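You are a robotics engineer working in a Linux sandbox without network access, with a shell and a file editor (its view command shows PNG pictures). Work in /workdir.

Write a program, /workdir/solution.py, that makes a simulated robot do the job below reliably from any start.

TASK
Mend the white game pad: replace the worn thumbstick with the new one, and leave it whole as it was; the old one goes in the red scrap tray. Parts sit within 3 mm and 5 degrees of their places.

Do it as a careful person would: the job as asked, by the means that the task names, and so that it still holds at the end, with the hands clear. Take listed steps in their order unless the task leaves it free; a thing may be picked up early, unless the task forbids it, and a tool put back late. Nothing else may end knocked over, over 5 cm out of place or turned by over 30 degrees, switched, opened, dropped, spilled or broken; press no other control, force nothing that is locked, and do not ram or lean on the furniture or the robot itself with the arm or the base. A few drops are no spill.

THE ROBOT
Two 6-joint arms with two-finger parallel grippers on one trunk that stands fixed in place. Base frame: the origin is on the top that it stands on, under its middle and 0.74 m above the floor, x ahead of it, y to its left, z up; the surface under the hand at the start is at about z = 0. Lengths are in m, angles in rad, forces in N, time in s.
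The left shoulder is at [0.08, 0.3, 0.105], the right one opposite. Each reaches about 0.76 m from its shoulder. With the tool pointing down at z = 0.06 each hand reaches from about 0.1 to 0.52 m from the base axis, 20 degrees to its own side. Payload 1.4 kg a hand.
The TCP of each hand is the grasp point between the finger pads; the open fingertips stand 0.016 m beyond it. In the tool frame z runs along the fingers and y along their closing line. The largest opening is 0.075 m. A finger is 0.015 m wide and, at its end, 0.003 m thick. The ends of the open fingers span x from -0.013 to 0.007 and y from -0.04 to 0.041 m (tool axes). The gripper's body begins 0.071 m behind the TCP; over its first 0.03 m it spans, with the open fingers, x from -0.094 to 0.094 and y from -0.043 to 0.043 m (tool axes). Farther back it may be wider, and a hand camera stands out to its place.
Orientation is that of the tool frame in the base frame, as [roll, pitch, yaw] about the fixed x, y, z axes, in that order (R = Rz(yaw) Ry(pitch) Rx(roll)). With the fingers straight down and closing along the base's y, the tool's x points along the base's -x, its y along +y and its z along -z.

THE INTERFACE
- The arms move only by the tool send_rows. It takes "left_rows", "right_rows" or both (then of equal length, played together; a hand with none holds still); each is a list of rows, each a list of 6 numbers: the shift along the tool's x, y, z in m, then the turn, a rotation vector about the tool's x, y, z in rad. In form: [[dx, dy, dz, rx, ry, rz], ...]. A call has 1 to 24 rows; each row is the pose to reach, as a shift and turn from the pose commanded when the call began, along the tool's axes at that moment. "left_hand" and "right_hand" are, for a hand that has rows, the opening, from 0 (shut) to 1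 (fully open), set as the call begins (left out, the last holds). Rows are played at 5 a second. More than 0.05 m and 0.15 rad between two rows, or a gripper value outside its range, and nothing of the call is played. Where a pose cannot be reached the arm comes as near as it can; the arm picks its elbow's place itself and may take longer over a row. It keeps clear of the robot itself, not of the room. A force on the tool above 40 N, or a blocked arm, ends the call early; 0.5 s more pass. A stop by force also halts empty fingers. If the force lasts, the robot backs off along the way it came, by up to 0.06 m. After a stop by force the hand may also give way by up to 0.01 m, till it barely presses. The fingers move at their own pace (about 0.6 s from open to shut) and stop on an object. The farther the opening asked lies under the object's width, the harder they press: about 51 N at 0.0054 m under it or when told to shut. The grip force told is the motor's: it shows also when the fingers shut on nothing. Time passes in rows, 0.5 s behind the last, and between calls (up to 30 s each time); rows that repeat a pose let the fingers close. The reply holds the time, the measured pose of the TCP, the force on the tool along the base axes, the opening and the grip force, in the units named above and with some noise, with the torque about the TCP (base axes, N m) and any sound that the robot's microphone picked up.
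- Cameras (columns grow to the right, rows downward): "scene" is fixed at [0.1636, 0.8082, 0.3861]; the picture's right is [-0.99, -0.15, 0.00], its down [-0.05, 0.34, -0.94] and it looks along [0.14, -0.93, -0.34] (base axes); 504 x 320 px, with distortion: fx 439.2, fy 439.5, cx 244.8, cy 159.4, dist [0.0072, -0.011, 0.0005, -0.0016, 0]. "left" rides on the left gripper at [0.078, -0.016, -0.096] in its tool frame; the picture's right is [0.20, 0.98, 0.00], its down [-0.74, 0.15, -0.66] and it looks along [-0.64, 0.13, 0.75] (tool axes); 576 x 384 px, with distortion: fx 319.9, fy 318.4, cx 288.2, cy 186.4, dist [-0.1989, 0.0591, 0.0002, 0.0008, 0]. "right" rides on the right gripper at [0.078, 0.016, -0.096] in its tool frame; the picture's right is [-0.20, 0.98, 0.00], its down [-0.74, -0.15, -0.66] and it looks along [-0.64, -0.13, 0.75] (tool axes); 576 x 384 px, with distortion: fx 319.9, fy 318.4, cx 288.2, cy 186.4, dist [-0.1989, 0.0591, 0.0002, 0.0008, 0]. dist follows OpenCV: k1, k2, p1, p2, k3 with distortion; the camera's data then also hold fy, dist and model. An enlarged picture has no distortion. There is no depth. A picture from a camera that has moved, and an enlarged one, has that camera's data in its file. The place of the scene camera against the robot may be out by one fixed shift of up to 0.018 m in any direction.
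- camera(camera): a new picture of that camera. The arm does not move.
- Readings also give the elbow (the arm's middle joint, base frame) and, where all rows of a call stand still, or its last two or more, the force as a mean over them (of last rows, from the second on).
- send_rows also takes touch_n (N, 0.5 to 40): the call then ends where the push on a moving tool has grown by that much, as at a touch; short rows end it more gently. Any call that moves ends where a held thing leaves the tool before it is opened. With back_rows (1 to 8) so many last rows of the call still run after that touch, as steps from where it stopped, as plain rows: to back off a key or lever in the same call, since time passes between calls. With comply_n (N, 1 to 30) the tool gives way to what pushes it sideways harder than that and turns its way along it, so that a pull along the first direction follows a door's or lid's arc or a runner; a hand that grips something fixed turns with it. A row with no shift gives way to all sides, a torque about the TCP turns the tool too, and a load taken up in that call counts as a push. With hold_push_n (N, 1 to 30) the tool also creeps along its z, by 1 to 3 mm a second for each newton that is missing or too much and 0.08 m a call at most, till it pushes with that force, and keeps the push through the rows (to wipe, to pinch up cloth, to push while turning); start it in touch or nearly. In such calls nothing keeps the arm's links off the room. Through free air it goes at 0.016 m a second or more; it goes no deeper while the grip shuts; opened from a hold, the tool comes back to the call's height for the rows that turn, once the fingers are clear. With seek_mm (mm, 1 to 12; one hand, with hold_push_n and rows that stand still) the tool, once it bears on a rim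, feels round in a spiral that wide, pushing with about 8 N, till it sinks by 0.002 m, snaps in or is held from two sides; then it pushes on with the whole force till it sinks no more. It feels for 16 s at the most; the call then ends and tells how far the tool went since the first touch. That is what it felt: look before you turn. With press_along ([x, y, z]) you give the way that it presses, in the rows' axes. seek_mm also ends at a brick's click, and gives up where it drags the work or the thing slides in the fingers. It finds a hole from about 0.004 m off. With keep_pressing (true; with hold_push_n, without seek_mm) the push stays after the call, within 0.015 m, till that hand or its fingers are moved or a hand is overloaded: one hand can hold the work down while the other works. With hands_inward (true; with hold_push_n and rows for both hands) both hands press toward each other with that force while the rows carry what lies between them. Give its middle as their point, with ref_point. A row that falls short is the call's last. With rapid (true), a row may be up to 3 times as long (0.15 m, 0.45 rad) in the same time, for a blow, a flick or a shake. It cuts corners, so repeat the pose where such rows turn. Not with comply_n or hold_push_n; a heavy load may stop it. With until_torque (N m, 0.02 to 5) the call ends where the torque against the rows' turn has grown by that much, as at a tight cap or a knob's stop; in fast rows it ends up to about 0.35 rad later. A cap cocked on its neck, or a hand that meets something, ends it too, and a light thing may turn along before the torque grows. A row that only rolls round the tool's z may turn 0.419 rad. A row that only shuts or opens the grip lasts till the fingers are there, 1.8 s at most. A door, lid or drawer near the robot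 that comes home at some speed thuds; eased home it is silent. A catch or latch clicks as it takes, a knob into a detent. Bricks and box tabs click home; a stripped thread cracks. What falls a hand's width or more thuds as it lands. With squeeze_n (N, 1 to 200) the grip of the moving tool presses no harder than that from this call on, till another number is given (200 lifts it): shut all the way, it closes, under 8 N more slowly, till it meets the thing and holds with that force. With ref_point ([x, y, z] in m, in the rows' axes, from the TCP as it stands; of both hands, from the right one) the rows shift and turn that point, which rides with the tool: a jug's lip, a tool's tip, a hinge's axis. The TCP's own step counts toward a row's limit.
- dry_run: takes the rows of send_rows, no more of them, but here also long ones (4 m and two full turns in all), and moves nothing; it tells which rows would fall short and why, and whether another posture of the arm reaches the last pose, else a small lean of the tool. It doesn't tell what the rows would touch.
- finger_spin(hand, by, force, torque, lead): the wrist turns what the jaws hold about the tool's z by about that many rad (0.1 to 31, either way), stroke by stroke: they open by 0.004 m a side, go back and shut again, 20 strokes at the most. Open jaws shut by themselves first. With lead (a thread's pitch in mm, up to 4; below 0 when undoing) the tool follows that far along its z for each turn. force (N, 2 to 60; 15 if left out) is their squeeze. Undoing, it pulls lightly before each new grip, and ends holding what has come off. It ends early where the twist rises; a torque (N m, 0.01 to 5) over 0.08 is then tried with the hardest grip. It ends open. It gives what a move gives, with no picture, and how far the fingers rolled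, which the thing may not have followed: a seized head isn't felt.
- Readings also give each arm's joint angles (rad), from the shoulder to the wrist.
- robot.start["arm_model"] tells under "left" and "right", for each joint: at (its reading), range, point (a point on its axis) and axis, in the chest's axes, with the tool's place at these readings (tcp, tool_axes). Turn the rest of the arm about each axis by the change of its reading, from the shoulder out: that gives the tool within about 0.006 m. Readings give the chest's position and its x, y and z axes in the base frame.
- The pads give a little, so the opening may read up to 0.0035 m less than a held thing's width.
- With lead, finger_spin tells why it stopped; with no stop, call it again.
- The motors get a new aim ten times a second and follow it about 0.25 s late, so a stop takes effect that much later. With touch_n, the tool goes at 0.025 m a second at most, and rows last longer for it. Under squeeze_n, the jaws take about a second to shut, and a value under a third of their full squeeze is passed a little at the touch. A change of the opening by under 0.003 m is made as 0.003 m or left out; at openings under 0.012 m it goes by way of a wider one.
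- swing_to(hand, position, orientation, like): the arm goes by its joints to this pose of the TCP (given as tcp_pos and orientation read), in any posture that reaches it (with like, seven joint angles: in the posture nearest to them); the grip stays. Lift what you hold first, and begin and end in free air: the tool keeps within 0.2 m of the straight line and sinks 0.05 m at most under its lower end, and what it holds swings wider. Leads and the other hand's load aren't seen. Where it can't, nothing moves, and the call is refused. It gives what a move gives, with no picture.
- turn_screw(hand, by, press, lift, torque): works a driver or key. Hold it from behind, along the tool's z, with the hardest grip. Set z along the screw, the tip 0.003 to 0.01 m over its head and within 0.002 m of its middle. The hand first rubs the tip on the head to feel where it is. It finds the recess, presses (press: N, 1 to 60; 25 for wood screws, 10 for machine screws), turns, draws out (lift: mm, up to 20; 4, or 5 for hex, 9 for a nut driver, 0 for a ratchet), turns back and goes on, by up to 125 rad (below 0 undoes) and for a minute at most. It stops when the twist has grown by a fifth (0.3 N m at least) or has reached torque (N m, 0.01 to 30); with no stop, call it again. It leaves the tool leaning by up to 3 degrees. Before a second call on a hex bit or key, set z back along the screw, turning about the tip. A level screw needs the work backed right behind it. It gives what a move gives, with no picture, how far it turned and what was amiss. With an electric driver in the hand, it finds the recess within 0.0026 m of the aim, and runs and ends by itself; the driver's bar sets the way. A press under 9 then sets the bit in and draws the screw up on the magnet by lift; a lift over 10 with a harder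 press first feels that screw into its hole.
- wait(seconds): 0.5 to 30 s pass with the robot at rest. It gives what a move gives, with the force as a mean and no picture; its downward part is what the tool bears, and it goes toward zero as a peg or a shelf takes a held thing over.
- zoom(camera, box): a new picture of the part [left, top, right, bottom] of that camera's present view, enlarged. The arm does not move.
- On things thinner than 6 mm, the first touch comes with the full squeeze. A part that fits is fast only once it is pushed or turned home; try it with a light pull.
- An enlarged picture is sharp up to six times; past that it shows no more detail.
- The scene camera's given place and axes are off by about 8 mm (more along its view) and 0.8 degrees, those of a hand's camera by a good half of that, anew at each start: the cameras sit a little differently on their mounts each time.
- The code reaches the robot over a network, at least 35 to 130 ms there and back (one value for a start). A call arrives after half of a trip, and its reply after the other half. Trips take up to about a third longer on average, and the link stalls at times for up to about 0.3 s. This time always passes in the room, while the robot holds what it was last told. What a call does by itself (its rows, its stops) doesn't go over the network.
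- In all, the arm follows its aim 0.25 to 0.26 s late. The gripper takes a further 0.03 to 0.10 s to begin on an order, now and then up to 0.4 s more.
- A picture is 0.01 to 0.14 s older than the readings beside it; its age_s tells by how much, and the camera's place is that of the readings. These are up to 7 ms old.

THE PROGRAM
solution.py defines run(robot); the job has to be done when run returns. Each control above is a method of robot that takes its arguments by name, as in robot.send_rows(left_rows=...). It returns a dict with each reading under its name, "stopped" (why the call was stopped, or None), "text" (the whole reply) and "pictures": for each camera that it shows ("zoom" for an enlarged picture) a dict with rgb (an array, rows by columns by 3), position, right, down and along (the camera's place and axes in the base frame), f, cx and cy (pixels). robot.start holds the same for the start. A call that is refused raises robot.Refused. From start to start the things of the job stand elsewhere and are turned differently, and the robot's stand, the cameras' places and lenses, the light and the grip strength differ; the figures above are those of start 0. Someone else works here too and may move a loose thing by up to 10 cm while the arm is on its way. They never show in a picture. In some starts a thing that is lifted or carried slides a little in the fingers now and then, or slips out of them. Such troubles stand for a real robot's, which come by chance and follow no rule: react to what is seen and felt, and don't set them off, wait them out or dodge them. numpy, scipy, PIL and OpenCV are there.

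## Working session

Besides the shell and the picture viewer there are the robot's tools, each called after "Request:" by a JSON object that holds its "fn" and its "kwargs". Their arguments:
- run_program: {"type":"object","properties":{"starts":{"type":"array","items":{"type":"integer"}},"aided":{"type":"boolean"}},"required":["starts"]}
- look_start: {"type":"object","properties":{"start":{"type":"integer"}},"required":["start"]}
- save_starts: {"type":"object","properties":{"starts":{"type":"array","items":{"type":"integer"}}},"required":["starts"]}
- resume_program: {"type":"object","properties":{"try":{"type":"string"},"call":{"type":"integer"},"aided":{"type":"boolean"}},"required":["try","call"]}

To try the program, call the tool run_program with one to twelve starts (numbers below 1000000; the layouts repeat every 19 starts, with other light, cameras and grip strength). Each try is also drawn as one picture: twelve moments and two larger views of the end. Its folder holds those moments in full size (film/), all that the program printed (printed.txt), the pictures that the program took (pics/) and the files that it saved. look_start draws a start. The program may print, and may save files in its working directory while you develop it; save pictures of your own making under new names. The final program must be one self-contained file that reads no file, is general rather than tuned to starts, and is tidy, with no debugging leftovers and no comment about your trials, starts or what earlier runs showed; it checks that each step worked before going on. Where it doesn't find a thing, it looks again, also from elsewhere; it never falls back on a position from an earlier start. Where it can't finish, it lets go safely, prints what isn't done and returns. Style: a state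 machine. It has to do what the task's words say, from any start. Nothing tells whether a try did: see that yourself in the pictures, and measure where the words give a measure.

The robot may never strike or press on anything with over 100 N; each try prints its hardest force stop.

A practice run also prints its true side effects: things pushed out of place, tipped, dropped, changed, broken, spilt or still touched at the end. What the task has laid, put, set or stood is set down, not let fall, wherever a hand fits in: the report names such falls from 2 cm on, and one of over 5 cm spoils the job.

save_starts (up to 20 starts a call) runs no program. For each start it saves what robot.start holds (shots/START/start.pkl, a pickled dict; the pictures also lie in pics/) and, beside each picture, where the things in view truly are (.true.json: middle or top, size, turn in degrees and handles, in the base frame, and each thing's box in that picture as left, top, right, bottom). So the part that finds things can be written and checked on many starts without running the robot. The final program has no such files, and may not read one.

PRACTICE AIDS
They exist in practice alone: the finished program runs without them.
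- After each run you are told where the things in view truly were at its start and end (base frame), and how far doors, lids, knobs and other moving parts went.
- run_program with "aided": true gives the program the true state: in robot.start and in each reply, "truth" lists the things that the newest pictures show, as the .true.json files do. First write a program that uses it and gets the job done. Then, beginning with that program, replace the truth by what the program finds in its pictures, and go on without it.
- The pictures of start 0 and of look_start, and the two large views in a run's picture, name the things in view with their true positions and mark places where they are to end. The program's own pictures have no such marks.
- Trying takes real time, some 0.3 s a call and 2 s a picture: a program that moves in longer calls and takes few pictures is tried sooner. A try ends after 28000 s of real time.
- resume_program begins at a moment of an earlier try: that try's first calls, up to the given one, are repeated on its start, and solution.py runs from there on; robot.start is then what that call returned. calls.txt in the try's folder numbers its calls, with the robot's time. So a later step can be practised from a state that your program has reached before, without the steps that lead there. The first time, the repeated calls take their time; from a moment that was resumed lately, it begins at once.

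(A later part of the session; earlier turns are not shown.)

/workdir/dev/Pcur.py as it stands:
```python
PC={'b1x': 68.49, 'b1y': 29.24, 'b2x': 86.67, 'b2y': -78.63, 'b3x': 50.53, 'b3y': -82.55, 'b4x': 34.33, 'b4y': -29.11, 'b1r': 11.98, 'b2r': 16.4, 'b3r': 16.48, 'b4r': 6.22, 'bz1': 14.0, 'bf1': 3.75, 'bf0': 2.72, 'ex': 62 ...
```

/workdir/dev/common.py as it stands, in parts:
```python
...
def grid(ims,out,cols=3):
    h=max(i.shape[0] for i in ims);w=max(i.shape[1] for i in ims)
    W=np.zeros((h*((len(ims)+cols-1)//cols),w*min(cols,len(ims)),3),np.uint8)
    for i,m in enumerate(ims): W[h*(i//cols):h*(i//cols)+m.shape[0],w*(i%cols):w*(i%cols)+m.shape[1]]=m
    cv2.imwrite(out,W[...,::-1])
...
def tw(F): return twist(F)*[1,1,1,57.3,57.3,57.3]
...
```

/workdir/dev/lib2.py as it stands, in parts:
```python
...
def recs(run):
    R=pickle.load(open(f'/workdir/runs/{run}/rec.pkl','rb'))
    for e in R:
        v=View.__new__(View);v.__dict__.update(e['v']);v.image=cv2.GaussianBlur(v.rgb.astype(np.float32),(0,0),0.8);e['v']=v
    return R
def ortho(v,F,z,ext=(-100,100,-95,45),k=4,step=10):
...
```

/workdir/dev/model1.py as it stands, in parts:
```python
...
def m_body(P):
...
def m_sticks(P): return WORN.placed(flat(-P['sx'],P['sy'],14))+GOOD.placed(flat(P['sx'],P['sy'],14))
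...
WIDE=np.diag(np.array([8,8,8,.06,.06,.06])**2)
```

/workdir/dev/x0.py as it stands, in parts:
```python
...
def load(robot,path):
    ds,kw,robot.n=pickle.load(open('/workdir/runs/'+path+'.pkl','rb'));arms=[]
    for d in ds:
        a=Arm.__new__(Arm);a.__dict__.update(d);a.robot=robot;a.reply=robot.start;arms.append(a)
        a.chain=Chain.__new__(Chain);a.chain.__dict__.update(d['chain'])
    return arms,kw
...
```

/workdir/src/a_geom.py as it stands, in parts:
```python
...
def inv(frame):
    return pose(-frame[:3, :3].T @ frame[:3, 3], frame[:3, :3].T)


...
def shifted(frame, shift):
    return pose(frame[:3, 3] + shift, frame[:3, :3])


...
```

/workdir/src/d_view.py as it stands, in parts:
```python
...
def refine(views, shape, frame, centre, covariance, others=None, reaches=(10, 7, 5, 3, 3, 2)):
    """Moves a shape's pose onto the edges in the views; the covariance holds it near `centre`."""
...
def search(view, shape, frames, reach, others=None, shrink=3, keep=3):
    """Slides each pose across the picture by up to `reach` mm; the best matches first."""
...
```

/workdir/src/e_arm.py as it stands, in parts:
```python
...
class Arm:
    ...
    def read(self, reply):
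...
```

```bash
cd /workdir && cat src/e_arm.py
```

```text
# --------------------------------------------------------------------------
# The arms.  Their joints are springs with dry friction, and their readings
# are off by some degrees: moves are planned in joint space with the friction
# allowed for, and every sighting of a thing lying flat corrects the readings.
# The world is the base frame, lifted to the top of the mat.
# --------------------------------------------------------------------------
MAT_TOP = 6.0
STIFFNESS = np.array([80, 80, 80, 10, 10, 10]) * 1000.0  # N mm / rad
FRICTION = np.array([7, 25, 18, 21, 15, 13]) / 1000  # lag of a moving joint, rad
PLAY = np.array([3, 2, 1, 3, 2.5, 1.2]) / 1000  # a motor leads its link by up to this
PLAY_RATE = np.array([0.75, 0.08, 0.05, 0.12, 0.15, 0.09])


def pointing_down(position, yaw=0.0):
    """The tool straight down; at yaw 0 its camera stands on the robot's side."""
    return pose(position, rot((0, 0, yaw)) @ np.diag([-1.0, 1.0, -1.0]))


def between(start, end, share):
    turn = rotvec(end[:3, :3] @ start[:3, :3].T)
    return pose(start[:3, 3] + share * (end[:3, 3] - start[:3, 3]), rot(share * turn) @ start[:3, :3])


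def distance(start, end):
    """How far two poses are apart: (mm, rad)."""
    step = twist(inv(start) @ end)
    return np.linalg.norm(step[:3]), np.linalg.norm(step[3:])


class Trouble(Exception):
    """Something did not go as planned; the message says what."""


class Chain:
    """Forward and inverse kinematics of one arm."""

    JOINTS = [0, 1, 3, 4, 5, 6]

    def __init__(self, model, chest):
        origin = np.array(chest) * 1000 - (0, 0, MAT_TOP)
        self.rest = np.array(model["at"])[self.JOINTS]
        self.low, self.high = np.array(model["range"])[self.JOINTS].T
        self.points = np.array(model["point"])[self.JOINTS] * 1000 + origin
        self.axes = unit(np.array(model["axis"])[self.JOINTS])
        axes = Rotation.from_matrix(np.array(model["tool_axes"]).T).as_matrix()
        self.tool = pose(np.array(model["tcp"]) * 1000 + origin, axes)

    def motion(self, joints):
        """The tool's pose, and its shift and turn (base axes) for each joint."""
        frame, axes, points = np.eye(4), np.empty((6, 3)), np.empty((6, 3))
        for i, (axis, point) in enumerate(zip(self.axes, self.points)):
            axes[i], points[i] = frame[:3, :3] @ axis, apply(frame, point)
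            turn = rot(axis * (joints[i] - self.rest[i]))
            frame = frame @ pose(point - turn @ point, turn)
        frame = frame @ self.tool
        return frame, np.vstack([np.cross(axes, frame[:3, 3] - points).T, axes.T])

    def forward(self, joints):
        return self.motion(joints)[0]

    def solve(self, target, joints):
        """Joint angles for a pose, found from those given; None if there are none."""
        scale = np.array([1, 1, 1, 200, 200, 200])
        for _ in range(40):
            frame, slopes = self.motion(joints)
            error = scale * np.r_[target[:3, 3] - frame[:3, 3], rotvec(target[:3, :3] @ frame[:3, :3].T)]
            if np.abs(error).max() < 0.01:
                return joints
            slopes = slopes * scale[:, None]
            step = np.linalg.solve(slopes.T @ slopes + 4 * np.eye(6), slopes.T @ error)
            joints = joints + step * min(1, 0.4 / np.abs(step).max())
        return None

    def margin(self, joints):
        return min((joints - self.low).min(), (self.high - joints).min())


class Arm:
    """One arm with its gripper and camera."""

    def __init__(self, robot, side):
        self.robot, self.side = robot, side
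        self.chain = Chain(robot.start["arm_model"][side], robot.start["chest position"])
        self.read(robot.start)
        self.aim = self.joints.copy()  # joint angles of the pose last commanded
        self.lag = np.array([-FRICTION, FRICTION])  # aim less reading, going down and up
        self.bias = np.zeros(6)  # true less read joint angles, here
        self.doubt = np.diag(np.full(6, 0.04 ** 2))  # covariance of the bias
        self.lens = robot.start["pictures"][side]
        axes = Rotation.from_matrix(np.c_[self.lens["right"], self.lens["down"], self.lens["along"]])
        camera = pose(np.array(self.lens["position"]) * 1000 - (0, 0, MAT_TOP), axes.as_matrix())
        self.mount = inv(self.chain.forward(self.joints)) @ camera

    def read(self, reply):
        axes = Rotation.from_euler("xyz", reply[self.side + "_orientation"]).as_matrix()
        tool = pose(np.array(reply[self.side + "_tcp_pos"]) * 1000 - (0, 0, MAT_TOP), axes)
        joints = np.array(reply[self.side + "_joint angles"])[Chain.JOINTS]
        finer = self.chain.solve(tool, joints)
        self.joints = joints if finer is None else finer
        self.force = np.array(reply[self.side + "_contact_force"])
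        self.width = reply[self.side + "_grip_width"] * 1000
        self.reply = reply

    def moved(self, reply):
        before = self.joints
        self.read(reply)
        way = np.abs(self.joints - before)
        spread = 0.0015 + 0.15 * np.minimum(way, 0.1) + 0.1 * way[1:4].max() ** 0.5 * np.minimum(way.max(), 0.1)
        self.doubt = self.doubt + np.diag(spread ** 2)
        excess = np.sqrt(np.maximum(np.diag(self.doubt) / 0.04 ** 2, 1))
        self.doubt = self.doubt / np.outer(excess, excess)

    @property
    def links(self):
        """The best guess of the true joint angles."""
        return self.joints + self.bias - np.clip(PLAY_RATE * (self.aim - self.joints), -PLAY, PLAY)

    @property
    def tool(self):
        return self.chain.forward(self.links)

    def joints_for(self, target, seed=None, margin=0.04):
        """True joint angles for a pose, or None if it is out of reach."""
        links = self.chain.solve(target, self.links if seed is None else seed)
        return links if links is not None and self.chain.margin(links - self.bias) > margin else None

    # ---- moving ----

    def play(self, aims, opening=None, **options):
        """Sends joint aims as rows, with more rows between them where a step is too long."""
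        poses = [self.chain.forward(self.aim)]
        for before, after in zip([self.aim] + aims[:-1], aims):
            shift, turn = distance(poses[-1], self.chain.forward(after))
            count = int(max(shift / 45, turn / 0.135)) + 1
            poses += [self.chain.forward(j) for j in np.linspace(before, after, count + 1)[1:]]
        if opening is not None:
            options[self.side + "_hand"] = float(np.clip(opening / 75, 0, 1))
        for first in range(0, len(poses) - 1, 24):
            rows = [twist(inv(poses[first]) @ p) / (1000, 1000, 1000, 1, 1, 1) for p in poses[first + 1:first + 25]]
            self.moved(self.robot.send_rows(**{self.side + "_rows": [r.tolist() for r in rows]}, **options))
            if self.reply["stopped"]:
                self.aim = self.joints.copy()
                raise Trouble(f"the {self.side} arm was stopped: {self.reply['stopped']}")
        self.aim = aims[-1]

    def follow(self, path, opening=None, free=True):
        """Takes the links along a list of true joint angles, leading each joint by its friction."""
        before, lead, aims = self.links, self.lag.mean(0), []
        start = before
        for links in path:
            step = links - before
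            going = np.abs(step) > 0.0008
            lag = np.where(step > 0, self.lag[1] + PLAY, self.lag[0] - PLAY)
            lead, before = np.where(going, lag, lead), np.where(going, links, before)
            aims.append(before - self.bias + lead)
        self.play(aims[:1] + aims + aims[-1:], opening)
        lag = self.aim - self.joints
        rising = (lead > self.lag.mean(0)).astype(int)
        sliding = (self.links - start) * (2 * rising - 1) > 0.003
        short = (path[-1] - self.links) * (2 * rising - 1) > 0.002
        for j in np.flatnonzero((sliding | short) & free):
            seen = lag[j] + (2 * rising[j] - 1) * (0 if sliding[j] else 0.002)
            if abs(seen - self.lag[rising[j], j]) < 0.025:
                self.lag[rising[j], j] += 0.5 * (seen - self.lag[rising[j], j])

    def line(self, start, target, step=25.0, seed=None):
        """True joint angles along a straight line, slowing down towards its end."""
        shift, turn = distance(start, target)
        count = int(max(shift / step, turn / 0.11)) + 1
        shares = np.r_[np.arange(1, count), count - 0.4, count - 0.1, count] / count
        path = []
        for share in shares:
            seed = self.joints_for(between(start, target, share), seed)
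            if seed is None:
                raise Trouble(f"the {self.side} arm cannot reach {np.round(target[:3, 3])}")
            path.append(seed)
        return path

    def go(self, target, step=25.0, opening=None, free=True):
        self.follow(self.line(self.tool, target, step), opening, free)

    def swing(self, links):
        """Goes by the joints, and leaves the commanded pose exactly known."""
        aim = links - self.bias
        target = self.chain.forward(aim)
        self.moved(self.robot.swing_to(
            hand=self.side, position=((target[:3, 3] + (0, 0, MAT_TOP)) / 1000).tolist(),
            orientation=Rotation.from_matrix(target[:3, :3]).as_euler("xyz").tolist(),
            like=np.insert(aim, 2, 0).tolist()))
        self.aim = aim

    def relaxed(self):
        return self.links - self.bias + self.lag.mean(0)

    def grip(self, opening, squeeze=200, rows=4):
        self.play([self.relaxed()] * rows, opening, squeeze_n=squeeze)

    def pushing(self, links, force):
        """Joint aims with which the tool, held at these angles, pushes with a force (world axes)."""
        give = self.chain.motion(links)[1][:3].T @ force / STIFFNESS
        return links - self.bias + self.lag.mean(0) + give

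    # ---- seeing ----

    def cover(self):
        bodies = [(np.array(body) + (0, self.width / 2, 0)) * (1, side, 1)
                  for body in FINGER_BODIES for side in (-1, 1)]
        return [ConvexHull(apply(inv(self.mount), body)).equations - (0, 0, 0, 1.0) for body in bodies]

    def picture(self, points=None, most=5.0):
        """An undistorted picture, enlarged as far as these world points allow."""
        lens, box = self.lens, np.array([0.0, 0.0, 576.0, 384.0])
        if points is not None:
            local = apply(inv(self.tool @ self.mount), points)
            plane = (local[:, :2] / np.maximum(local[:, 2:], 20)).clip(-1.2, 1.2)
            square = np.minimum(np.sum(plane ** 2, 1, keepdims=True), 1.8)
            plane *= 1 + lens["dist"][0] * square + lens["dist"][1] * square ** 2
            pixels = (plane * lens["f"] + (lens["cx"], lens["cy"])).clip(0, box[2:])
            share = np.clip((np.ptp(pixels, axis=0) / box[2:]).max(), 1 / most, 1)
            half = share * box[2:] / 2
            middle = ((pixels.min(0) + pixels.max(0)) / 2).clip(half, box[2:] - half)
            box = np.r_[middle - half, middle + half]
        picture = self.robot.zoom(camera=self.side, box=box.tolist())["pictures"]["zoom"]
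        return View(picture, self.tool @ self.mount, self.cover())

    def calibrate(self):
        """Finds the camera's true place on the hand from the open fingertips."""
        tips = [(x, y, z) for x, z in ((12, 22), (-28, -10), (12, 0)) for y in (-50, 50)]
        view = self.picture(apply(self.tool, tips))
        view.camera, view.cover = self.mount, ()
        shape = fingertip_shape(75)
        covariance = np.diag(np.array([5, 5, 5, 0.006, 0.006, 0.006]) ** 2)
        starts = search(view, shape, [pose((0, 0, z)) for z in (-6, -3, 0, 3, 6)], 12, shrink=2)
        fit = max((refine([view], shape, s, np.eye(4), covariance) for s in starts), key=lambda f: f.score)
        if fit.score > 0.6:
            self.mount = inv(fit.frame) @ self.mount
        return fit

    def sway(self, frame):
        """How a thing seems to move, in its own frame, with an error in each joint's bias."""
        tool, slopes = self.chain.motion(self.links)
        shift = slopes[:3] + np.cross(slopes[3:].T, frame[:3, 3] - tool[:3, 3]).T
        return -np.vstack([frame[:3, :3].T @ shift, frame[:3, :3].T @ slopes[3:]])

    def expect(self, frame, play, turn):
        """Covariance of the seeming pose of a level thing whose place is known to play and turn."""
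        sway = self.sway(frame)
        return sway @ self.doubt @ sway.T + np.diag(np.array([play, play, 0.2, 0.002, 0.002, turn]) ** 2)

    def learn(self, fit, guess, covariance):
        """Corrects the bias from a level thing's fit, and gives that thing's pose."""
        seen = inv(self.tool) @ fit.frame
        gain = self.doubt @ self.sway(guess).T @ np.linalg.inv(covariance)
        guess = guess @ flat(0, 0, 0, 0)
        self.bias = self.bias + gain @ twist(inv(guess) @ fit.frame)
        self.doubt = self.doubt - gain @ (covariance - fit.covariance) @ gain.T
        return self.tool @ seen
```

```bash
cd /workdir && cat dev/x0.py dev/common.py dev/mk.sh dev/model1.py dev/Pcur.py dev/x10.py
```

```text
PLATE,DISC,CROSS,GOOD,WORN=plate_shape(),disc_shape(),cross_shape(),stick_shape(0),stick_shape(1)
SEAT=dict(plate=flat(0,0,14),cross=flat(*POST_PLACES[0],40),disc=flat(*POST_PLACES[1],40),worn=flat(*STICK_PLACES[0],14),good=flat(*STICK_PLACES[1],14))
SH=dict(plate=PLATE,cross=CROSS,disc=DISC,worn=WORN,good=GOOD)
def assembly(*names):
    s=Shape()
    for n in names: s=s+SH[n].placed(SEAT[n])
    return s
BOX=[(x,y,z) for x in(-70,70) for y in(-33,33) for z in(10,56)]
REC=[]
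def keep(arm,v,tag,**kw): REC.append(dict(tag=tag,v=v,tool=arm.tool,mount=arm.mount,width=arm.width,**kw))
def see(arm,shape,guess,reach=6,play=3,turn=0.05,box=BOX,others=None,tag=''):
    pts=apply(guess,box);c=pts.mean(0);pts=pts+unit(pts-c)*reach
    v=arm.picture(pts);cov=arm.expect(guess,play,turn)
    starts=[guess] if reach<3 else []
    ax=v.camera[:3,2]
    starts+=search(v,shape,[shifted(guess,ax*d)@flat(0,0,0,a) for d in((-12,0,12) if reach>10 else (0,)) for a in ((-.07,0,.07) if reach>10 else (0,))],reach,others,keep=2)
    fit=max((refine([v],shape,s,guess,cov,others) for s in starts),key=lambda f:f.score)
    keep(arm,v,tag,frame=fit.frame,score=fit.score)
    if fit.score<0.3: print('low score',tag,fit.score);return guess,fit
    F=arm.learn(fit,guess,cov)
    return F,fit
def level(F,z=0): return flat(F[0,3],F[1,3],z,yaw_of(F))
def align(arm,shape,F,rel,tol=0.6,n=6,**kw):
    for i in range(n):
        arm.go(level(F)@rel)
        F,fit=see(arm,shape,level(F),**kw)
        e=tw(inv(rel)@inv(F)@arm.tool)
        print('  align',i,'score %.2f'%fit.score,'err',e,'F',fl(F),'lag',np.round(arm.lag*1000).astype(int).tolist())
        if np.hypot(*e[:2])<tol and abs(e[2])<1.2: break
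    return level(F)
def begin(robot):
    L=Arm(robot,'left')
    t=truth(robot.start,'face plate')[0];F=flat(t['centre'][0]*1000,t['centre'][1]*1000,0,t['yaw']*DEG)
    L.swing(L.joints_for(pointing_down((340,60,70),-0.3)))
    f=L.calibrate();print('calib',f.score,tw(f.frame))
    return L,F
def dump(): pickle.dump([dict(e,v=dict(e['v'].__dict__,image=None)) for e in REC],open('rec.pkl','wb'))
def holding(tip,azimuth,tilt,roll):
    T=pointing_down((0,0,0),0);T=pose(rotation=rot((0,0,azimuth))@rot((0,-tilt,0)))@T@flat(0,0,0,roll)
    return shifted(T,np.array(tip)-T[:3,2]*16)
class Counted:
    def __init__(s,r): s.r=r;s.n=0;s.start=r.start;s.Refused=r.Refused
    def __getattr__(s,k):
        f=getattr(s.r,k)
        def g(**kw):
            s.n+=1;return f(**kw)
        return g
def save(name,*arms,**kw):
    print('SAVE',name,'call',arms[0].robot.n)
    pickle.dump(([{k:(v.__dict__ if k=='chain' else v) for k,v in a.__dict__.items() if k not in('robot','reply')} for a in arms],kw,arms[0].robot.n),open(name+'.pkl','wb'))
def load(robot,path):
    ds,kw,robot.n=pickle.load(open('/workdir/runs/'+path+'.pkl','rb'));arms=[]
    for d in ds:
        a=Arm.__new__(Arm);a.__dict__.update(d);a.robot=robot;a.reply=robot.start;arms.append(a)
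        a.chain=Chain.__new__(Chain);a.chain.__dict__.update(d['chain'])
    return arms,kw
def run(robot):
    try: main(Counted(robot))
    finally: dump()
WORK=flat(320,70,0,-35*DEG)
WIDE=np.diag(np.array([5,5,5,.1,.1,.1])**2)
def hold(R,T,f):
    l0=R.joints_for(T);R.go(T,free=False)
    R.play([R.pushing(l0,np.array([0,0,-k])) for k in np.linspace(2,f,5)]+[R.pushing(l0,np.array([0,0,-f]))]);print('hold',R.force)
def pull(L,W2,F,tag,fs=(2,4,6,8,10,12,14,16,18,20)):
    T=L.tool;l0=L.links
    for f in fs:
        L.play([L.pushing(l0,np.array([0,0,f]))]*2)
        d=tw(inv(T)@L.tool)
        print(f,'tool',d,'F',L.force,'w',L.width,[x for x in L.reply['text'].split('\n') if 'sound' in x or 'hear' in x])
        if d[2]<-4: break
    v=L.picture(apply(F,BOX));keep(L,v,tag)
    f=refine([v],W2,F,F,WIDE,reaches=(14,10,7,5,3,3,2));print('pad %.2f'%f.score,tw(inv(F)@f.frame))
SPOT=dict(plate=flat(365,195,0,-35*DEG),bracket=flat(375,290,0,-35*DEG),cross=flat(250,185,0,-35*DEG),disc=flat(245,235,0,-35*DEG),cap=flat(270,285,0,-35*DEG))
def park(L,name,rel,opening,high=82):
    T=SPOT[name]@rel
    L.go(pose((*L.tool[:2,3],high),L.tool[:3,:3]),free=False)
    L.go(pose((*T[:2,3],high),T[:3,:3]),free=False)
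    L.go(shifted(T,(0,0,10)),free=False)
    L.go(shifted(T,(0,0,-4)),step=6,free=False);print('park',name,tw(inv(T)@L.tool),L.force)
    L.grip(opening)
    L.go(shifted(T,(0,0,35)))
    if name in SH:
        F,fit=see(L,SH[name],SPOT[name],10,3,0.05,box=SH[name].edges[::7,:3],tag=name);print(name,fit.score,fl(F))
    else: keep(L,L.picture(apply(SPOT[name],[(x,y,z) for x in(-50,50) for y in(-30,30) for z in(0,20)])),name)
    L.go(pose((*T[:2,3],high),T[:3,:3]))
H=lambda z,x=0,y=-21:holding((x,y,z),PI/2,35*DEG,-PI/2)
def unhold(R,G,z=41.5,x=0,y=-21):
    l0=R.links
    R.play([R.pushing(l0,np.array([0,0,-k])) for k in (10,5,2,0)])
    R.go(G@H(z+25,x,y-10),free=False);R.go(G@H(100,x,y-110))
def touch(R,T,n=12):
    T0=R.tool
    for i in range(n):
        R.go(shifted(T,(0,0,-2*i)),free=False);z=R.tool[2,3]-T[2,3]
        print('touch',-2*i,'%.1f'%z,R.force)
        if z>-2*i+3: break
    return R.tool
BIG=[(x,y,z) for x in(-80,80) for y in(-70,38) for z in(0,40)]
INH=np.diag(np.array([2,1,2,.02,.06,.02])**2)
def both(L,W,F,K,held,box=BIG,tag=''):
    """held = part in tool"""
    F,fit=see(L,W,level(F),box=box,others=K.placed(L.tool@held,True),tag=tag)
    v=REC[-1]['v'];v.camera=L.tool@L.mount;g=L.tool@held;oth=W.placed(F,True)
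    k=max((refine([v],K,s,g,INH,oth,reaches=(8,6,4,3,3,2)) for s in [g]+search(v,K,[g],5,oth)),key=lambda f:f.score)
    REC[-1].update(F=F,part=k.frame)
    print('  ',tag,'%.2f %.2f'%(fit.score,k.score),'slip',tw(inv(g)@k.frame),'part in pad',tw(inv(F)@k.frame),'F',L.force,[x for x in L.reply['text'].split('\n') if 'hear' in x])
    return F,inv(L.tool)@k.frame
def servo(L,W,F,K,held,goal,tol=0.7,n=6,**kw):
    for i in range(n):
        L.go(level(F)@goal@inv(held),free=False)
        F,held=both(L,W,F,K,held,**kw)
        e=tw(inv(goal)@inv(F)@L.tool@held)
        if np.hypot(*e[:2])<tol and abs(e[2])<1.5: break
    return F,held
import pickle,time
np.set_printoptions(precision=2,suppress=True,linewidth=200)
COL=[(255,0,255),(255,0,0),(0,255,0),(255,128,0),(0,0,255),(255,255,0),(0,255,255),(255,255,255),(0,255,255)]
def draw(view,items,k=1):
    im=cv2.resize(view.rgb,None,fx=k,fy=k,interpolation=cv2.INTER_CUBIC)
    for it in items:
        t=Trace(view,*it)
        for p,l in zip(t.pixels,t.looks): cv2.circle(im,tuple(int(x) for x in np.round(((p+0.5)*k-0.5)*16)),int(8*k) if k>1 else 10,COL[l],-1,cv2.LINE_AA,4)
    return im
def grid(ims,out,cols=3):
    h=max(i.shape[0] for i in ims);w=max(i.shape[1] for i in ims)
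    W=np.zeros((h*((len(ims)+cols-1)//cols),w*min(cols,len(ims)),3),np.uint8)
    for i,m in enumerate(ims): W[h*(i//cols):h*(i//cols)+m.shape[0],w*(i%cols):w*(i%cols)+m.shape[1]]=m
    cv2.imwrite(out,W[...,::-1])
def truth(r,name):
    t=r['truth']
    if isinstance(t,dict): t=t['things']
    return [x for x in t if x['name']==name and 'centre' in x]
def tw(F): return twist(F)*[1,1,1,57.3,57.3,57.3]
def fl(F): return np.r_[F[:3,3],yaw_of(F)/DEG,tilt_of(F)/DEG]
#!/bin/bash
# usage: dev/mk.sh exp.py   -> solution.py = src + common + exp
cd /workdir; cat src/[a-e]_*.py dev/common.py "$@" > solution.py
P0=dict(b1x=67,b1y=30,b2x=86,b2y=-79,b3x=50,b3y=-81,b4x=33,b4y=-29.5,b1r=12,b2r=16,b3r=16,b4r=4,bz1=14,bf1=2.5,bf0=2.0,
 ex=62,ey=-56,ea=17.5,eb=23.5,ez=14,eh=14,et=0.15,ux=43,uy=32,uw=26,ud=6,uz0=4,uz1=12,uf=1.5,
 ow=120,od=48,oz=15,oy=0,rx=61.5,rw=3,rd=44,rz=21,px=51,py=9,pr=3,pz=46,pc=2,pi=1.2,
 sx=26,sy=-7,kw=84,kd=44,ky=-2.5,kz=27,kz0=19,kh=10,kt=1.5,cy=8,cr=6.3,cz=37,cf=0.8)
def m_body(P):
    s=Shape()
    c=[(P['b4x'],P['b4y']),(P['b3x'],P['b3y']),(P['b2x'],P['b2y']),(P['b1x'],P['b1y'])]
    r=[P['b4r'],P['b3r'],P['b2r'],P['b1r']]
    s.loft(polygon(c+[(-x,y) for x,y in c[::-1]],r+r[::-1],2.5),wall(0,P['bz1'],P['bf1'],P['bf0']),DARK,foot=False)
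    for k in(-1,1):
        s.block(oblong(28,38,13,k*P['ex'],P['ey']),14,26)
        s.loft(oblong(P['uw'],P['ud'],1.5,k*P['ux'],P['uy']),wall(P['uz0'],P['uz1'],P['uf'],P['uf']),DARK,foot=False)
        s.block(oblong(P['rw'],P['rd'],0.1,k*P['rx'],0),14,P['rz'])
        s.loft(circle(P['pr'],k*P['px'],P['py'],24),[(0,P['oz']),(0,P['pz']-P['pc']),(P['pi'],P['pz'])],LIGHT)
    s.paint(oblong(P['ow'],P['od'],0.1,0,P['oy'],2),P['oz'],GREEN)
    return s
def m_bracket(P):
    s=Shape();o=oblong(P['kw'],P['kd'],0.05,0,P['ky'],2)
    hs=[circle(P['kh'],k*P['sx'],P['sy']) for k in(-1,1)]
    s.loft(o,wall(P['kz']-P['kt'],P['kz']),ANY,crease=ANY,solid=False,foot=False)
    for h in hs: s.loft(hole(h),wall(P['kz']-P['kt'],P['kz']),ANY,crease=ANY,foot=False,solid=False)
    s.block(o,P['kz']-P['kt'],P['kz'],hs)
    for k in(-1,1): s.block(oblong(P['kw'],1.5,0.05,0,P['ky']+k*(P['kd']/2-0.75)),P['kz0'],P['kz'])
    return s
def m_cap(P):
    s=Shape();s.loft(circle(P['cr'],0,P['cy'],32),wall(P['kz'],P['cz'],P['cf']),ORANGE,foot=False);return s
GOOD,WORN=stick_shape(0),stick_shape(1)
def m_sticks(P): return WORN.placed(flat(-P['sx'],P['sy'],14))+GOOD.placed(flat(P['sx'],P['sy'],14))
def m_open(P): return m_body(P)+m_bracket(P)+m_cap(P)+m_sticks(P)
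WIDE=np.diag(np.array([8,8,8,.06,.06,.06])**2)
PC={'b1x': 68.49, 'b1y': 29.24, 'b2x': 86.67, 'b2y': -78.63, 'b3x': 50.53, 'b3y': -82.55, 'b4x': 34.33, 'b4y': -29.11, 'b1r': 11.98, 'b2r': 16.4, 'b3r': 16.48, 'b4r': 6.22, 'bz1': 14.0, 'bf1': 3.75, 'bf0': 2.72, 'ex': 62.0, 'ey': -56.0, 'ea': 17.5, 'eb': 23.5, 'ez': 14.0, 'eh': 14.0, 'et': 0.15, 'ux': 44.37, 'uy': 31.66, 'uw': 27.67, 'ud': 7.16, 'uz0': 1.57, 'uz1': 12.16, 'uf': 2.65, 'ow': 120.0, 'od': 48.0, 'oz': 15.2, 'oy': 0.07, 'rx': 61.5, 'rw': 3.0, 'rd': 44.0, 'rz': 21.0, 'px': 51.51, 'py': 9.25, 'pr': 3.64, 'pz': 46.1, 'pc': 2.58, 'pi': 1.63, 'sx': 26.0, 'sy': -7.0, 'kw': 84.4, 'kd': 43.59, 'ky': -2.74, 'kz': 26.98, 'kz0': 19.0, 'kh': 10.04, 'kt': 1.5, 'cy': 8.21, 'cr': 6.5, 'cz': 36.75, 'cf': 1.85}
def main(robot):
    (L,R),k=load(robot,'025_start2/s10');F,G=k['F'],k['G'];P=PC
    L.grip(58)
    W=m_body(P)+m_bracket(P)+m_sticks(P)
    F=align(L,W,F,pointing_down((0,-2.7,34)),tol=1,box=BIG)
    L.grip(0,45,6);print('w',L.width,L.reply['left_gripper_force'])
    W=m_body(P)+m_sticks(P);K=m_bracket(P)
    held=inv(L.tool)@F
    for dz in(0,8,16,30,45):
        F,held=servo(L,W,F,K,held,flat(0,0,dz),tag='lift%d'%dz)
    save('s11',L,R,F=F,G=G)
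    SPOT['bracket']=flat(365,295,0,-35*DEG)
    park(L,'bracket',pointing_down((0,0,17.5)),62)
    for p,yaw in(((-20,0,115),0),((0,0,80),0),((0,10,100),PI/2),((0,20,90),-PI/3)):
        L.go(F@pointing_down(p,yaw))
        keep(L,L.picture(apply(F,BIG)),'open',guess=F);keep(L,L.picture(apply(F,[(x,y,z) for x in(-55,55) for y in(-25,25) for z in(14,50)])),'open',guess=F)
    L.go(F@pointing_down((-26,-7,85)),opening=30)
    F=align(L,W,F,pointing_down((-26,-7,61)),tol=1,box=BIG)
    L.grip(0,40,6);print('w',L.width,L.reply['left_gripper_force'])
    save('s12',L,R,F=F,G=G)
    pull(L,m_body(P)+GOOD.placed(flat(26,-7,14)),F,'pull',fs=range(3,16))
    for dz in(10,25,45):
        L.go(F@pointing_down((-26,-7,61+dz)),free=False);keep(L,L.picture(apply(F,BOX)),'stick',guess=F)
    save('s13',L,R,F=F,G=G)
```

```bash
cd /workdir; cat dev/lib2.py dev/rec.py dev/t14.py; head -60 runs/026_start2/printed.txt | cut -c1-220; ls runs/026_start2; python3 -c "
import pickle
r=pickle.load(open('runs/026_start2/rec.pkl','rb'))
print([(i,e['tag']) for i,e in enumerate(r)])"
```

```text
import pickle,json,sys,time,glob,os
for f in sorted(glob.glob('/workdir/src/[a-e]_*.py'))+['/workdir/dev/common.py']: exec(open(f).read())
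def start(n): return pickle.load(open(f'/workdir/shots/{n}/start.pkl','rb'))
def chain(side,n=0):
    s=start(n);return Chain(s['arm_model'][side],s['chest position'])
def recs(run):
    R=pickle.load(open(f'/workdir/runs/{run}/rec.pkl','rb'))
    for e in R:
        v=View.__new__(View);v.__dict__.update(e['v']);v.image=cv2.GaussianBlur(v.rgb.astype(np.float32),(0,0),0.8);e['v']=v
    return R
def ortho(v,F,z,ext=(-100,100,-95,45),k=4,step=10):
    xs=np.arange(ext[0],ext[1],1/k);ys=np.arange(ext[3],ext[2],-1/k)
    X,Y=np.meshgrid(xs,ys);P=apply(F,np.stack([X,Y,X*0+z],-1))
    im=cv2.remap(v.rgb,v.pixels(P).astype(np.float32),None,cv2.INTER_CUBIC)
    im=(255*(im/255.)**0.6).astype(np.uint8)
    for x in range(int(np.ceil(ext[0]/step))*step,ext[1],step):
        for y in range(int(np.ceil(ext[2]/step))*step,ext[3],step):
            cv2.circle(im,(int((x-ext[0])*k),int((ext[3]-y)*k)),2 if x%50==0 and y%50==0 else 1,(255,0,0),-1)
    return im
def bundle(P,free,items,reaches=(8,8,5,5,3,3,2,2),psig=1.5,verbose=True):
    """items: list of dict(views, build(P)->Shape, frame, others)"""
    P=dict(P);P00=dict(P)
    for reach in reaches:
        cache={}
        def get(b):
            if b not in cache:
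                S=b(P);D=[]
                for k in free:
                    for eps in (1e-3,-1e-3):
                        Q=dict(P);Q[k]+=eps;S2=b(Q)
                        if len(S2.edges)==len(S.edges): break
                    D.append((S2.edges[:,:3]-S.edges[:,:3])/eps if len(S2.edges)==len(S.edges) else 0*S.edges[:,:3])
                cache[b]=(S,np.array(D))
            return cache[b]
        n=len(free);N=n+6*len(items);blocks=[]
        for i,it in enumerate(items):
            for v in it['views']:
                S,D=get(getattr(v,'build',None) or it['build'])
                t=Trace(v,S,it['frame'],it.get('others'))
                if len(t.index)<3: continue
                o,c=t.measure(reach);J=t.jacobian(it['frame'])
                A=np.zeros((len(o),N));A[:,n+6*i:n+6*i+6]=J
                A[:,:n]=np.einsum('knc,nc->nk',D[:,t.index],J[:,:3])
                blocks.append((A,o,c*t.lengths/12))
        A=np.vstack([b[0] for b in blocks]);o=np.hstack([b[1] for b in blocks]);c=np.hstack([b[2] for b in blocks])
        x=np.zeros(N);pr=np.r_[np.full(n,1/psig**2),np.hstack([1/np.array(it.get('sigma',[10,10,10,.1,.1,.1]))**2 for it in items])]
        for sc in (0.6,0.45,0.3,0.3):
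            w=c/(1+((o-A@x)/(sc*reach))**2)**2/(0.3*reach)**2
            H=A.T@(A*w[:,None])+np.diag(pr);x=np.linalg.solve(H,A.T@(o*w))
        for j,k in enumerate(free): P[k]=max(P[k]+x[j],0.1) if k[-1] in 'f' else P[k]+x[j]
        for i,it in enumerate(items): it['frame']=it['frame']@from_twist(x[n+6*i:n+6*i+6])
    sd=np.sqrt(np.diag(np.linalg.inv(H)))
    if verbose: print(' '.join(f'{k}={P[k]:.2f}({sd[j]:.2f})' for j,k in enumerate(free)),'medres',np.median(np.abs(o-A@x)[c>0.1]))
    return P
# usage: rec.py run cols idx... : montage of recorded views
import sys,pickle,cv2,numpy as np
R=pickle.load(open(f'/workdir/runs/{sys.argv[1]}/rec.pkl','rb'));cols=int(sys.argv[2])
idx=[int(a) for a in sys.argv[3:]] or range(len(R));ims=[]
for i in idx:
    m=R[i]['v']['rgb'][...,::-1].copy();cv2.putText(m,f"{i%len(R)} {R[i]['tag']}",(4,16),0,0.55,(0,0,255),2);ims.append(m)
while len(ims)%cols: ims.append(ims[0]*0)
cv2.imwrite('/workdir/dev/m.png',np.vstack([np.hstack(ims[i:i+cols]) for i in range(0,len(ims),cols)]))
exec(open('dev/lib2.py').read());exec(open('dev/model1.py').read())
R=[e for e in recs('023_start2') if e['tag']=='open'];S=m_open(P0);items=[]
for e in R:
    v=e['v'];g=e['guess'];st=search(v,S,[shifted(g,v.camera[:3,2]*d) for d in(-6,0,6)],12)
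    f=max((refine([v],S,s,g,WIDE) for s in st),key=lambda f:f.score);print(round(f.score,2),tw(inv(g)@f.frame))
    items.append(dict(views=[v],build=m_open,frame=f.frame))
free=[k for k in P0 if k[0] not in'er' and k not in('kz0','sx','bz1','kt','sy')]
P=bundle(P0,free,items,reaches=(10,8,8,6,5,5,4,3,3,2,2))
pickle.dump((P,[it['frame'] for it in items]),open('dev/P2.pkl','wb'));S=m_open(P)
grid([draw(items[i]['views'][0],[(S,items[i]['frame'])],1.5) for i in(1,5,7,11)],'dev/m.png',2)
  align 0 score 0.65 err [-0.25 -0.05 -0.41 -0.19 -0.09 -0.08] F [320.86  69.41  -0.01 -35.16   0.02] lag [[-4, -27, -24, -21, -13, -11], [6, 23, 12, 26, 14, 15]]
w 42.9 44.7
   lift0 0.64 0.76 slip [ 0.22  0.29  0.08 -0.34 -0.16  0.03] part in pad [ 0.14 -0.14  0.1  -0.36 -0.15 -0.23] F [-1.8  1.2 -1. ] []
   lift8 0.68 0.77 slip [ 0.39  0.   -0.26 -0.13  0.24  0.07] part in pad [-0.07 -0.24  6.11 -0.5   0.46 -0.07] F [ 0.5  0.4 -3.5] []
   lift8 0.69 0.79 slip [-0.06 -0.05  0.1  -0.05  0.02  0.  ] part in pad [-0.71 -0.41  5.85 -0.19  0.46 -0.07] F [ 5.6 -4.4 -0.8] []
   lift8 0.69 0.78 slip [-0.01  0.   -0.04 -0.07  0.01  0.05] part in pad [-0.62  0.25  4.7   0.01  0.33  0.23] F [ 6.1 -5.   0.6] []
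   lift8 0.69 0.77 slip [ 0.02 -0.02  0.01 -0.03 -0.01 -0.06] part in pad [-0.24 -0.07  5.35 -0.07  0.23  0.04] F [ 1.5 -1.3 -3.4] []
   lift8 0.68 0.78 slip [ 0.08 -0.06 -0.12 -0.04 -0.07 -0.01] part in pad [-0.39 -0.08  5.79 -0.15  0.19  0.01] F [ 0.   0.9 -4.1] []
   lift8 0.68 0.77 slip [ 0.05 -0.01 -0.03 -0.04 -0.02 -0.03] part in pad [-0.11 -0.21  6.07 -0.21  0.13  0.06] F [ 0.6 -0.2 -4. ] []
   lift16 0.68 0.74 slip [-0.43  0.14  0.41  0.15  0.4   0.08] part in pad [-1.99  0.09 13.46  0.02  0.75  0.15] F [ 0.3  0.1 -3.5] []
   lift16 0.68 0.75 slip [-0.08  0.11  0.04  0.21  0.14  0.06] part in pad [-0.04  0.07 14.1   0.15  0.23  0.19] F [ 3.2 -3.7 -0.6] []
   lift16 0.69 0.73 slip [-0.01  0.08 -0.03  0.14 -0.02  0.04] part in pad [ 0.23 -0.73 15.94 -0.03  0.    0.02] F [ 4.2 -3.8 -1.6] []
   lift16 0.66 0.74 slip [ 0.1   0.03 -0.05  0.08 -0.07  0.  ] part in pad [-1.21 -0.39 14.93  0.08  0.18  0.01] F [ 4.9 -5.1  0. ] []
   lift16 0.68 0.73 slip [-0.04  0.04  0.02  0.03  0.04  0.02] part in pad [ 0.26 -0.77 16.36 -0.02 -0.05  0.06] F [-3.6  1.8 -3. ] []
   lift16 0.67 0.75 slip [ 0.02 -0.04 -0.    0.02 -0.01 -0.03] part in pad [-2.15 -0.22 14.66  0.04  0.36 -0.09] F [ 2.1 -2.7  1.1] []
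   lift30 0.67 0.70 slip [-0.36 -0.07  0.02 -0.21 -0.01  0.  ] part in pad [ 0.89 -0.61 28.28 -0.19  0.14 -0.05] F [ 0.  -0.3 -4. ] []
   lift30 0.62 0.75 slip [ 0.27 -0.02 -0.06 -0.1   0.09  0.06] part in pad [-2.73  0.41 26.71  0.13  0.82  0.23] F [ 4.8 -3.3 -0.1] []
   lift30 0.67 0.69 slip [-0.35 -0.06  0.08 -0.17 -0.09 -0.03] part in pad [ 0.98 -0.24 28.31 -0.19 -0.05  0.31] F [ 0.6  1.8 -4.2] []
   lift30 0.67 0.71 slip [-0.04 -0.09  0.04 -0.14  0.05  0.01] part in pad [ 0.83 -0.72 28.98 -0.3  -0.01  0.06] F [-0.1  0.4 -4.3] []
   lift30 0.67 0.74 slip [ 0.29  0.09 -0.12  0.12  0.13  0.02] part in pad [-1.26 -0.88 28.27  0.2   0.52 -0.22] F [ 6.1 -3.3 -1.2] []
   lift30 0.66 0.76 slip [ 0.04  0.07 -0.03  0.16  0.    0.01] part in pad [-1.14 -0.17 28.17  0.31  0.48 -0.11] F [ 5.8 -5.1  0.4] []
   lift45 0.62 0.73 slip [-0.2  -0.03  0.09  0.14 -0.35 -0.23] part in pad [ 0.52 -0.81 44.54 -0.02 -0.16 -0.36] F [-0.9 -0.6 -4.2] []
   lift45 0.62 0.71 slip [ 0.03  0.01  0.    0.07 -0.02 -0.03] part in pad [ 0.7  -0.16 44.85  0.19 -0.22 -0.23] F [-2.6  2.4 -2.8] []
   lift45 0.62 0.72 slip [ 0.    0.01 -0.01  0.01  0.01  0.01] part in pad [ 0.7  -0.41 45.05  0.2  -0.22  0.11] F [-6.2  5.8 -2.2] []
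   lift45 0.64 0.73 slip [-0.03 -0.08  0.02 -0.21  0.12  0.08] part in pad [-0.88 -1.06 44.35 -0.22  0.4   0.2 ] F [-4.3  2.8 -0.8] []
   lift45 0.63 0.73 slip [-0.03  0.02 -0.    0.05 -0.05 -0.04] part in pad [-0.45 -0.66 43.95 -0.15  0.18  0.12] F [ 6.3 -4.5  0.1] []
   lift45 0.61 0.73 slip [ 0.04  0.01 -0.01  0.09 -0.06 -0.07] part in pad [ 2.18 -0.1  45.93  0.23 -0.44  0.05] F [ 2.  -2.  -2.8] []
SAVE s11 call 290
park bracket [ 0.12 -1.08 -0.26  0.26  0.12  0.02] [ 2.5 -1.7  8.3]
  align 0 score 0.65 err [ 1.02  1.28  0.98  0.14  0.23 -0.05] F [320.72  68.96  -0.   -34.78   0.  ] lag [[-4, -30, -26, -22, -11, -18], [7, 23, 11, 28, 14, 17]]
  align 1 score 0.64 err [-1.36 -1.29 -1.26 -0.04 -0.29 -0.46] F [320.63  68.95  -0.   -34.84   0.01] lag [[-4, -30, -23, -22, -11, -18], [6, 23, 11, 27, 14, 12]]
  align 2 score 0.64 err [-0.85 -0.64 -0.91 -0.01 -0.28  0.16] F [320.69  68.64   0.   -34.84   0.  ] lag [[-6, -30, -23, -22, -11, -18], [6, 23, 14, 27, 14, 12]]
  align 3 score 0.65 err [ 0.57 -0.    1.05 -0.12  0.28  0.08] F [320.78  68.79   0.02 -34.82   0.  ] lag [[-6, -30, -23, -22, -11, -18], [6, 22, 14, 27, 14, 12]]
w 15.7 32.3
SAVE s12 call 321
3 tool [ 0.41 -0.62  0.18  0.05  0.05  0.13] F [-0.2  0.2 -1.5] w 15.7 []
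4 tool [ 0.22 -0.9   0.1   0.04 -0.02  0.15] F [ 1.8 -1.2 -2. ] w 15.7 []
5 tool [ 0.29 -0.87  0.03  0.04 -0.03  0.15] F [ 1.8 -0.4 -2.8] w 15.7 []
6 tool [ 0.58 -0.07 -0.38 -0.03  0.03 -0.01] F [ 0.2 -0.4 -2.4] w 15.7 []
7 tool [ 0.94 -0.41 -0.61  0.03  0.16  0.13] F [ 0.6 -0.5 -2.4] w 15.7 []
8 tool [ 1.4  -0.57 -1.64  0.02  0.04  0.14] F [ 1.7 -0.1 -2.3] w 15.7 []
9 tool [ 1.48 -0.65 -1.84  0.02  0.04  0.15] F [ 1.  -0.9 -3.4] w 15.7 []
10 tool [ 1.29 -0.56 -3.84  0.01  0.04  0.14] F [ 0.7 -0.4 -3.6] w 15.7 []
11 tool [ 2.74  0.51 -6.04  0.02  0.4  -0.05] F [ 1.2 -0.6 -4.7] w 15.7 []
pad 0.66 [-1.13 -0.32 -0.83 -0.16  0.56  0.09]
SAVE s13 call 337
calls.txt
film
film.png
pics
printed.txt
rec.pkl
s11.pkl
s12.pkl
s13.pkl
solution.py
[(0, ''), (1, 'lift0'), (2, 'lift8'), (3, 'lift8'), (4, 'lift8'), (5, 'lift8'), (6, 'lift8'), (7, 'lift8'), (8, 'lift16'), (9, 'lift16'), (10, 'lift16'), (11, 'lift16'), (12, 'lift16'), (13, 'lift16'), (14, 'lift30'), (15, 'lift30'), (16, 'lift30'), (17, 'lift30'), (18, 'lift30'), (19, 'lift30'), (20, 'lift45'), (21, 'lift45'), (22, 'lift45'), (23, 'lift45'), (24, 'lift45'), (25, 'lift45'), (26, 'bracket'), (27, 'open'), (28, 'open'), (29, 'open'), (30, 'open'), (31, 'open'), (32, 'open'), (33, 'open'), (34, 'open'), (35, ''), (36, ''), (37, ''), (38, ''), (39, 'pull'), (40, 'stick'), (41, 'stick'), (42, 'stick')]
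```

```bash
cd /workdir && python3 dev/rec.py 026_start2 3 26 28 30 32 34 35 39 41 42
```

```text
(no output)
```

View /workdir/dev/m.png

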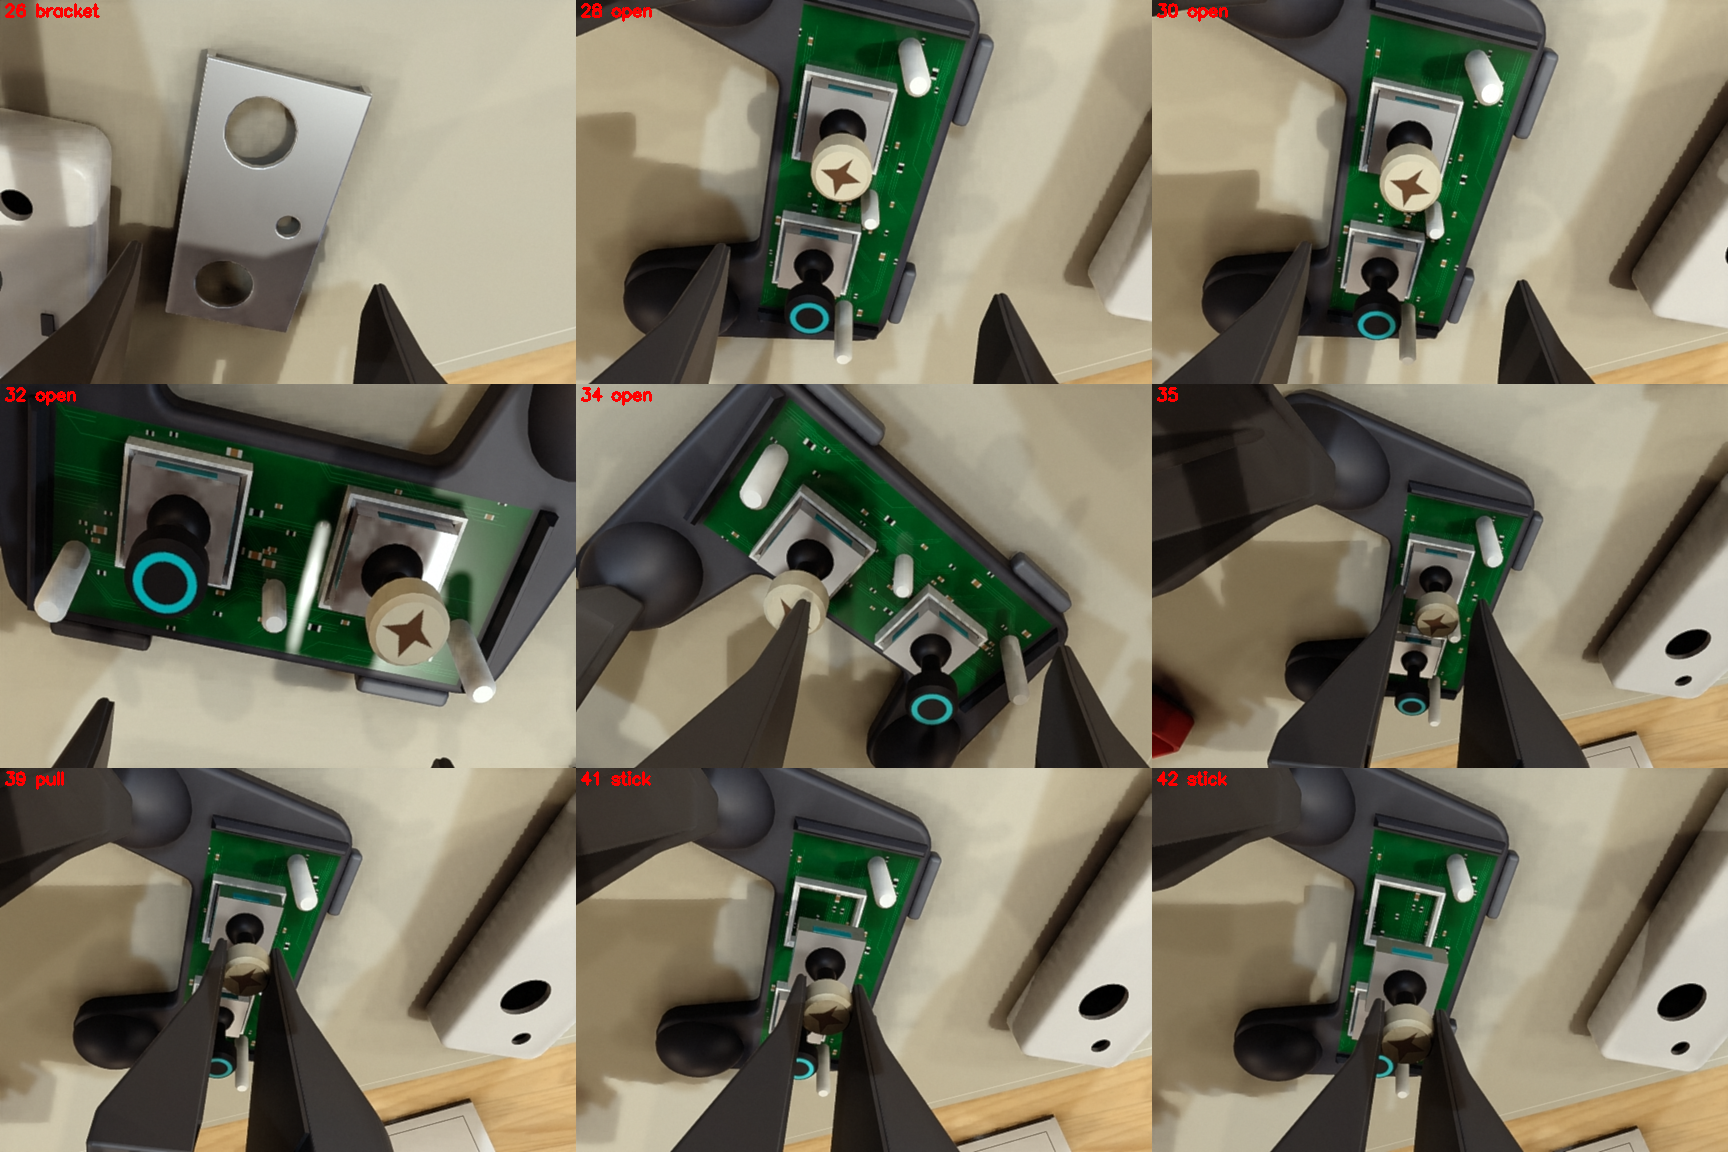

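```bash
cd /workdir && cat > dev/t16.py <<'EOF'
exec(open('dev/lib2.py').read());exec(open('dev/model1.py').read());exec(open('dev/Pcur.py').read())
R=recs('026_start2');S=m_body(PC)+m_sticks(PC);ims=[]
for i in (28,30,32,34):
    e=R[i];v=e['v'];g=e['guess'];st=search(v,S,[shifted(g,v.camera[:3,2]*d) for d in(-6,0,6)],12)
    f=max((refine([v],S,s,g,WIDE) for s in st),key=lambda f:f.score);print(round(f.score,2),tw(inv(g)@f.frame))
    ims.append(ortho(v,f.frame,21,ext=(-66,66,-30,30),k=6,step=5))
grid(ims,'dev/m.png',2)
EOF
python3 dev/t16.py
```

```text
0.58 [-0.85  0.24  0.2   0.04  0.11  0.05]
0.58 [ 0.32  0.31  0.94  0.01 -0.24 -0.09]
0.52 [-2.12 -0.62  0.45 -0.3   0.6   0.21]
0.62 [ 0.75 -0.83  0.3  -0.03 -0.08  0.08]
```

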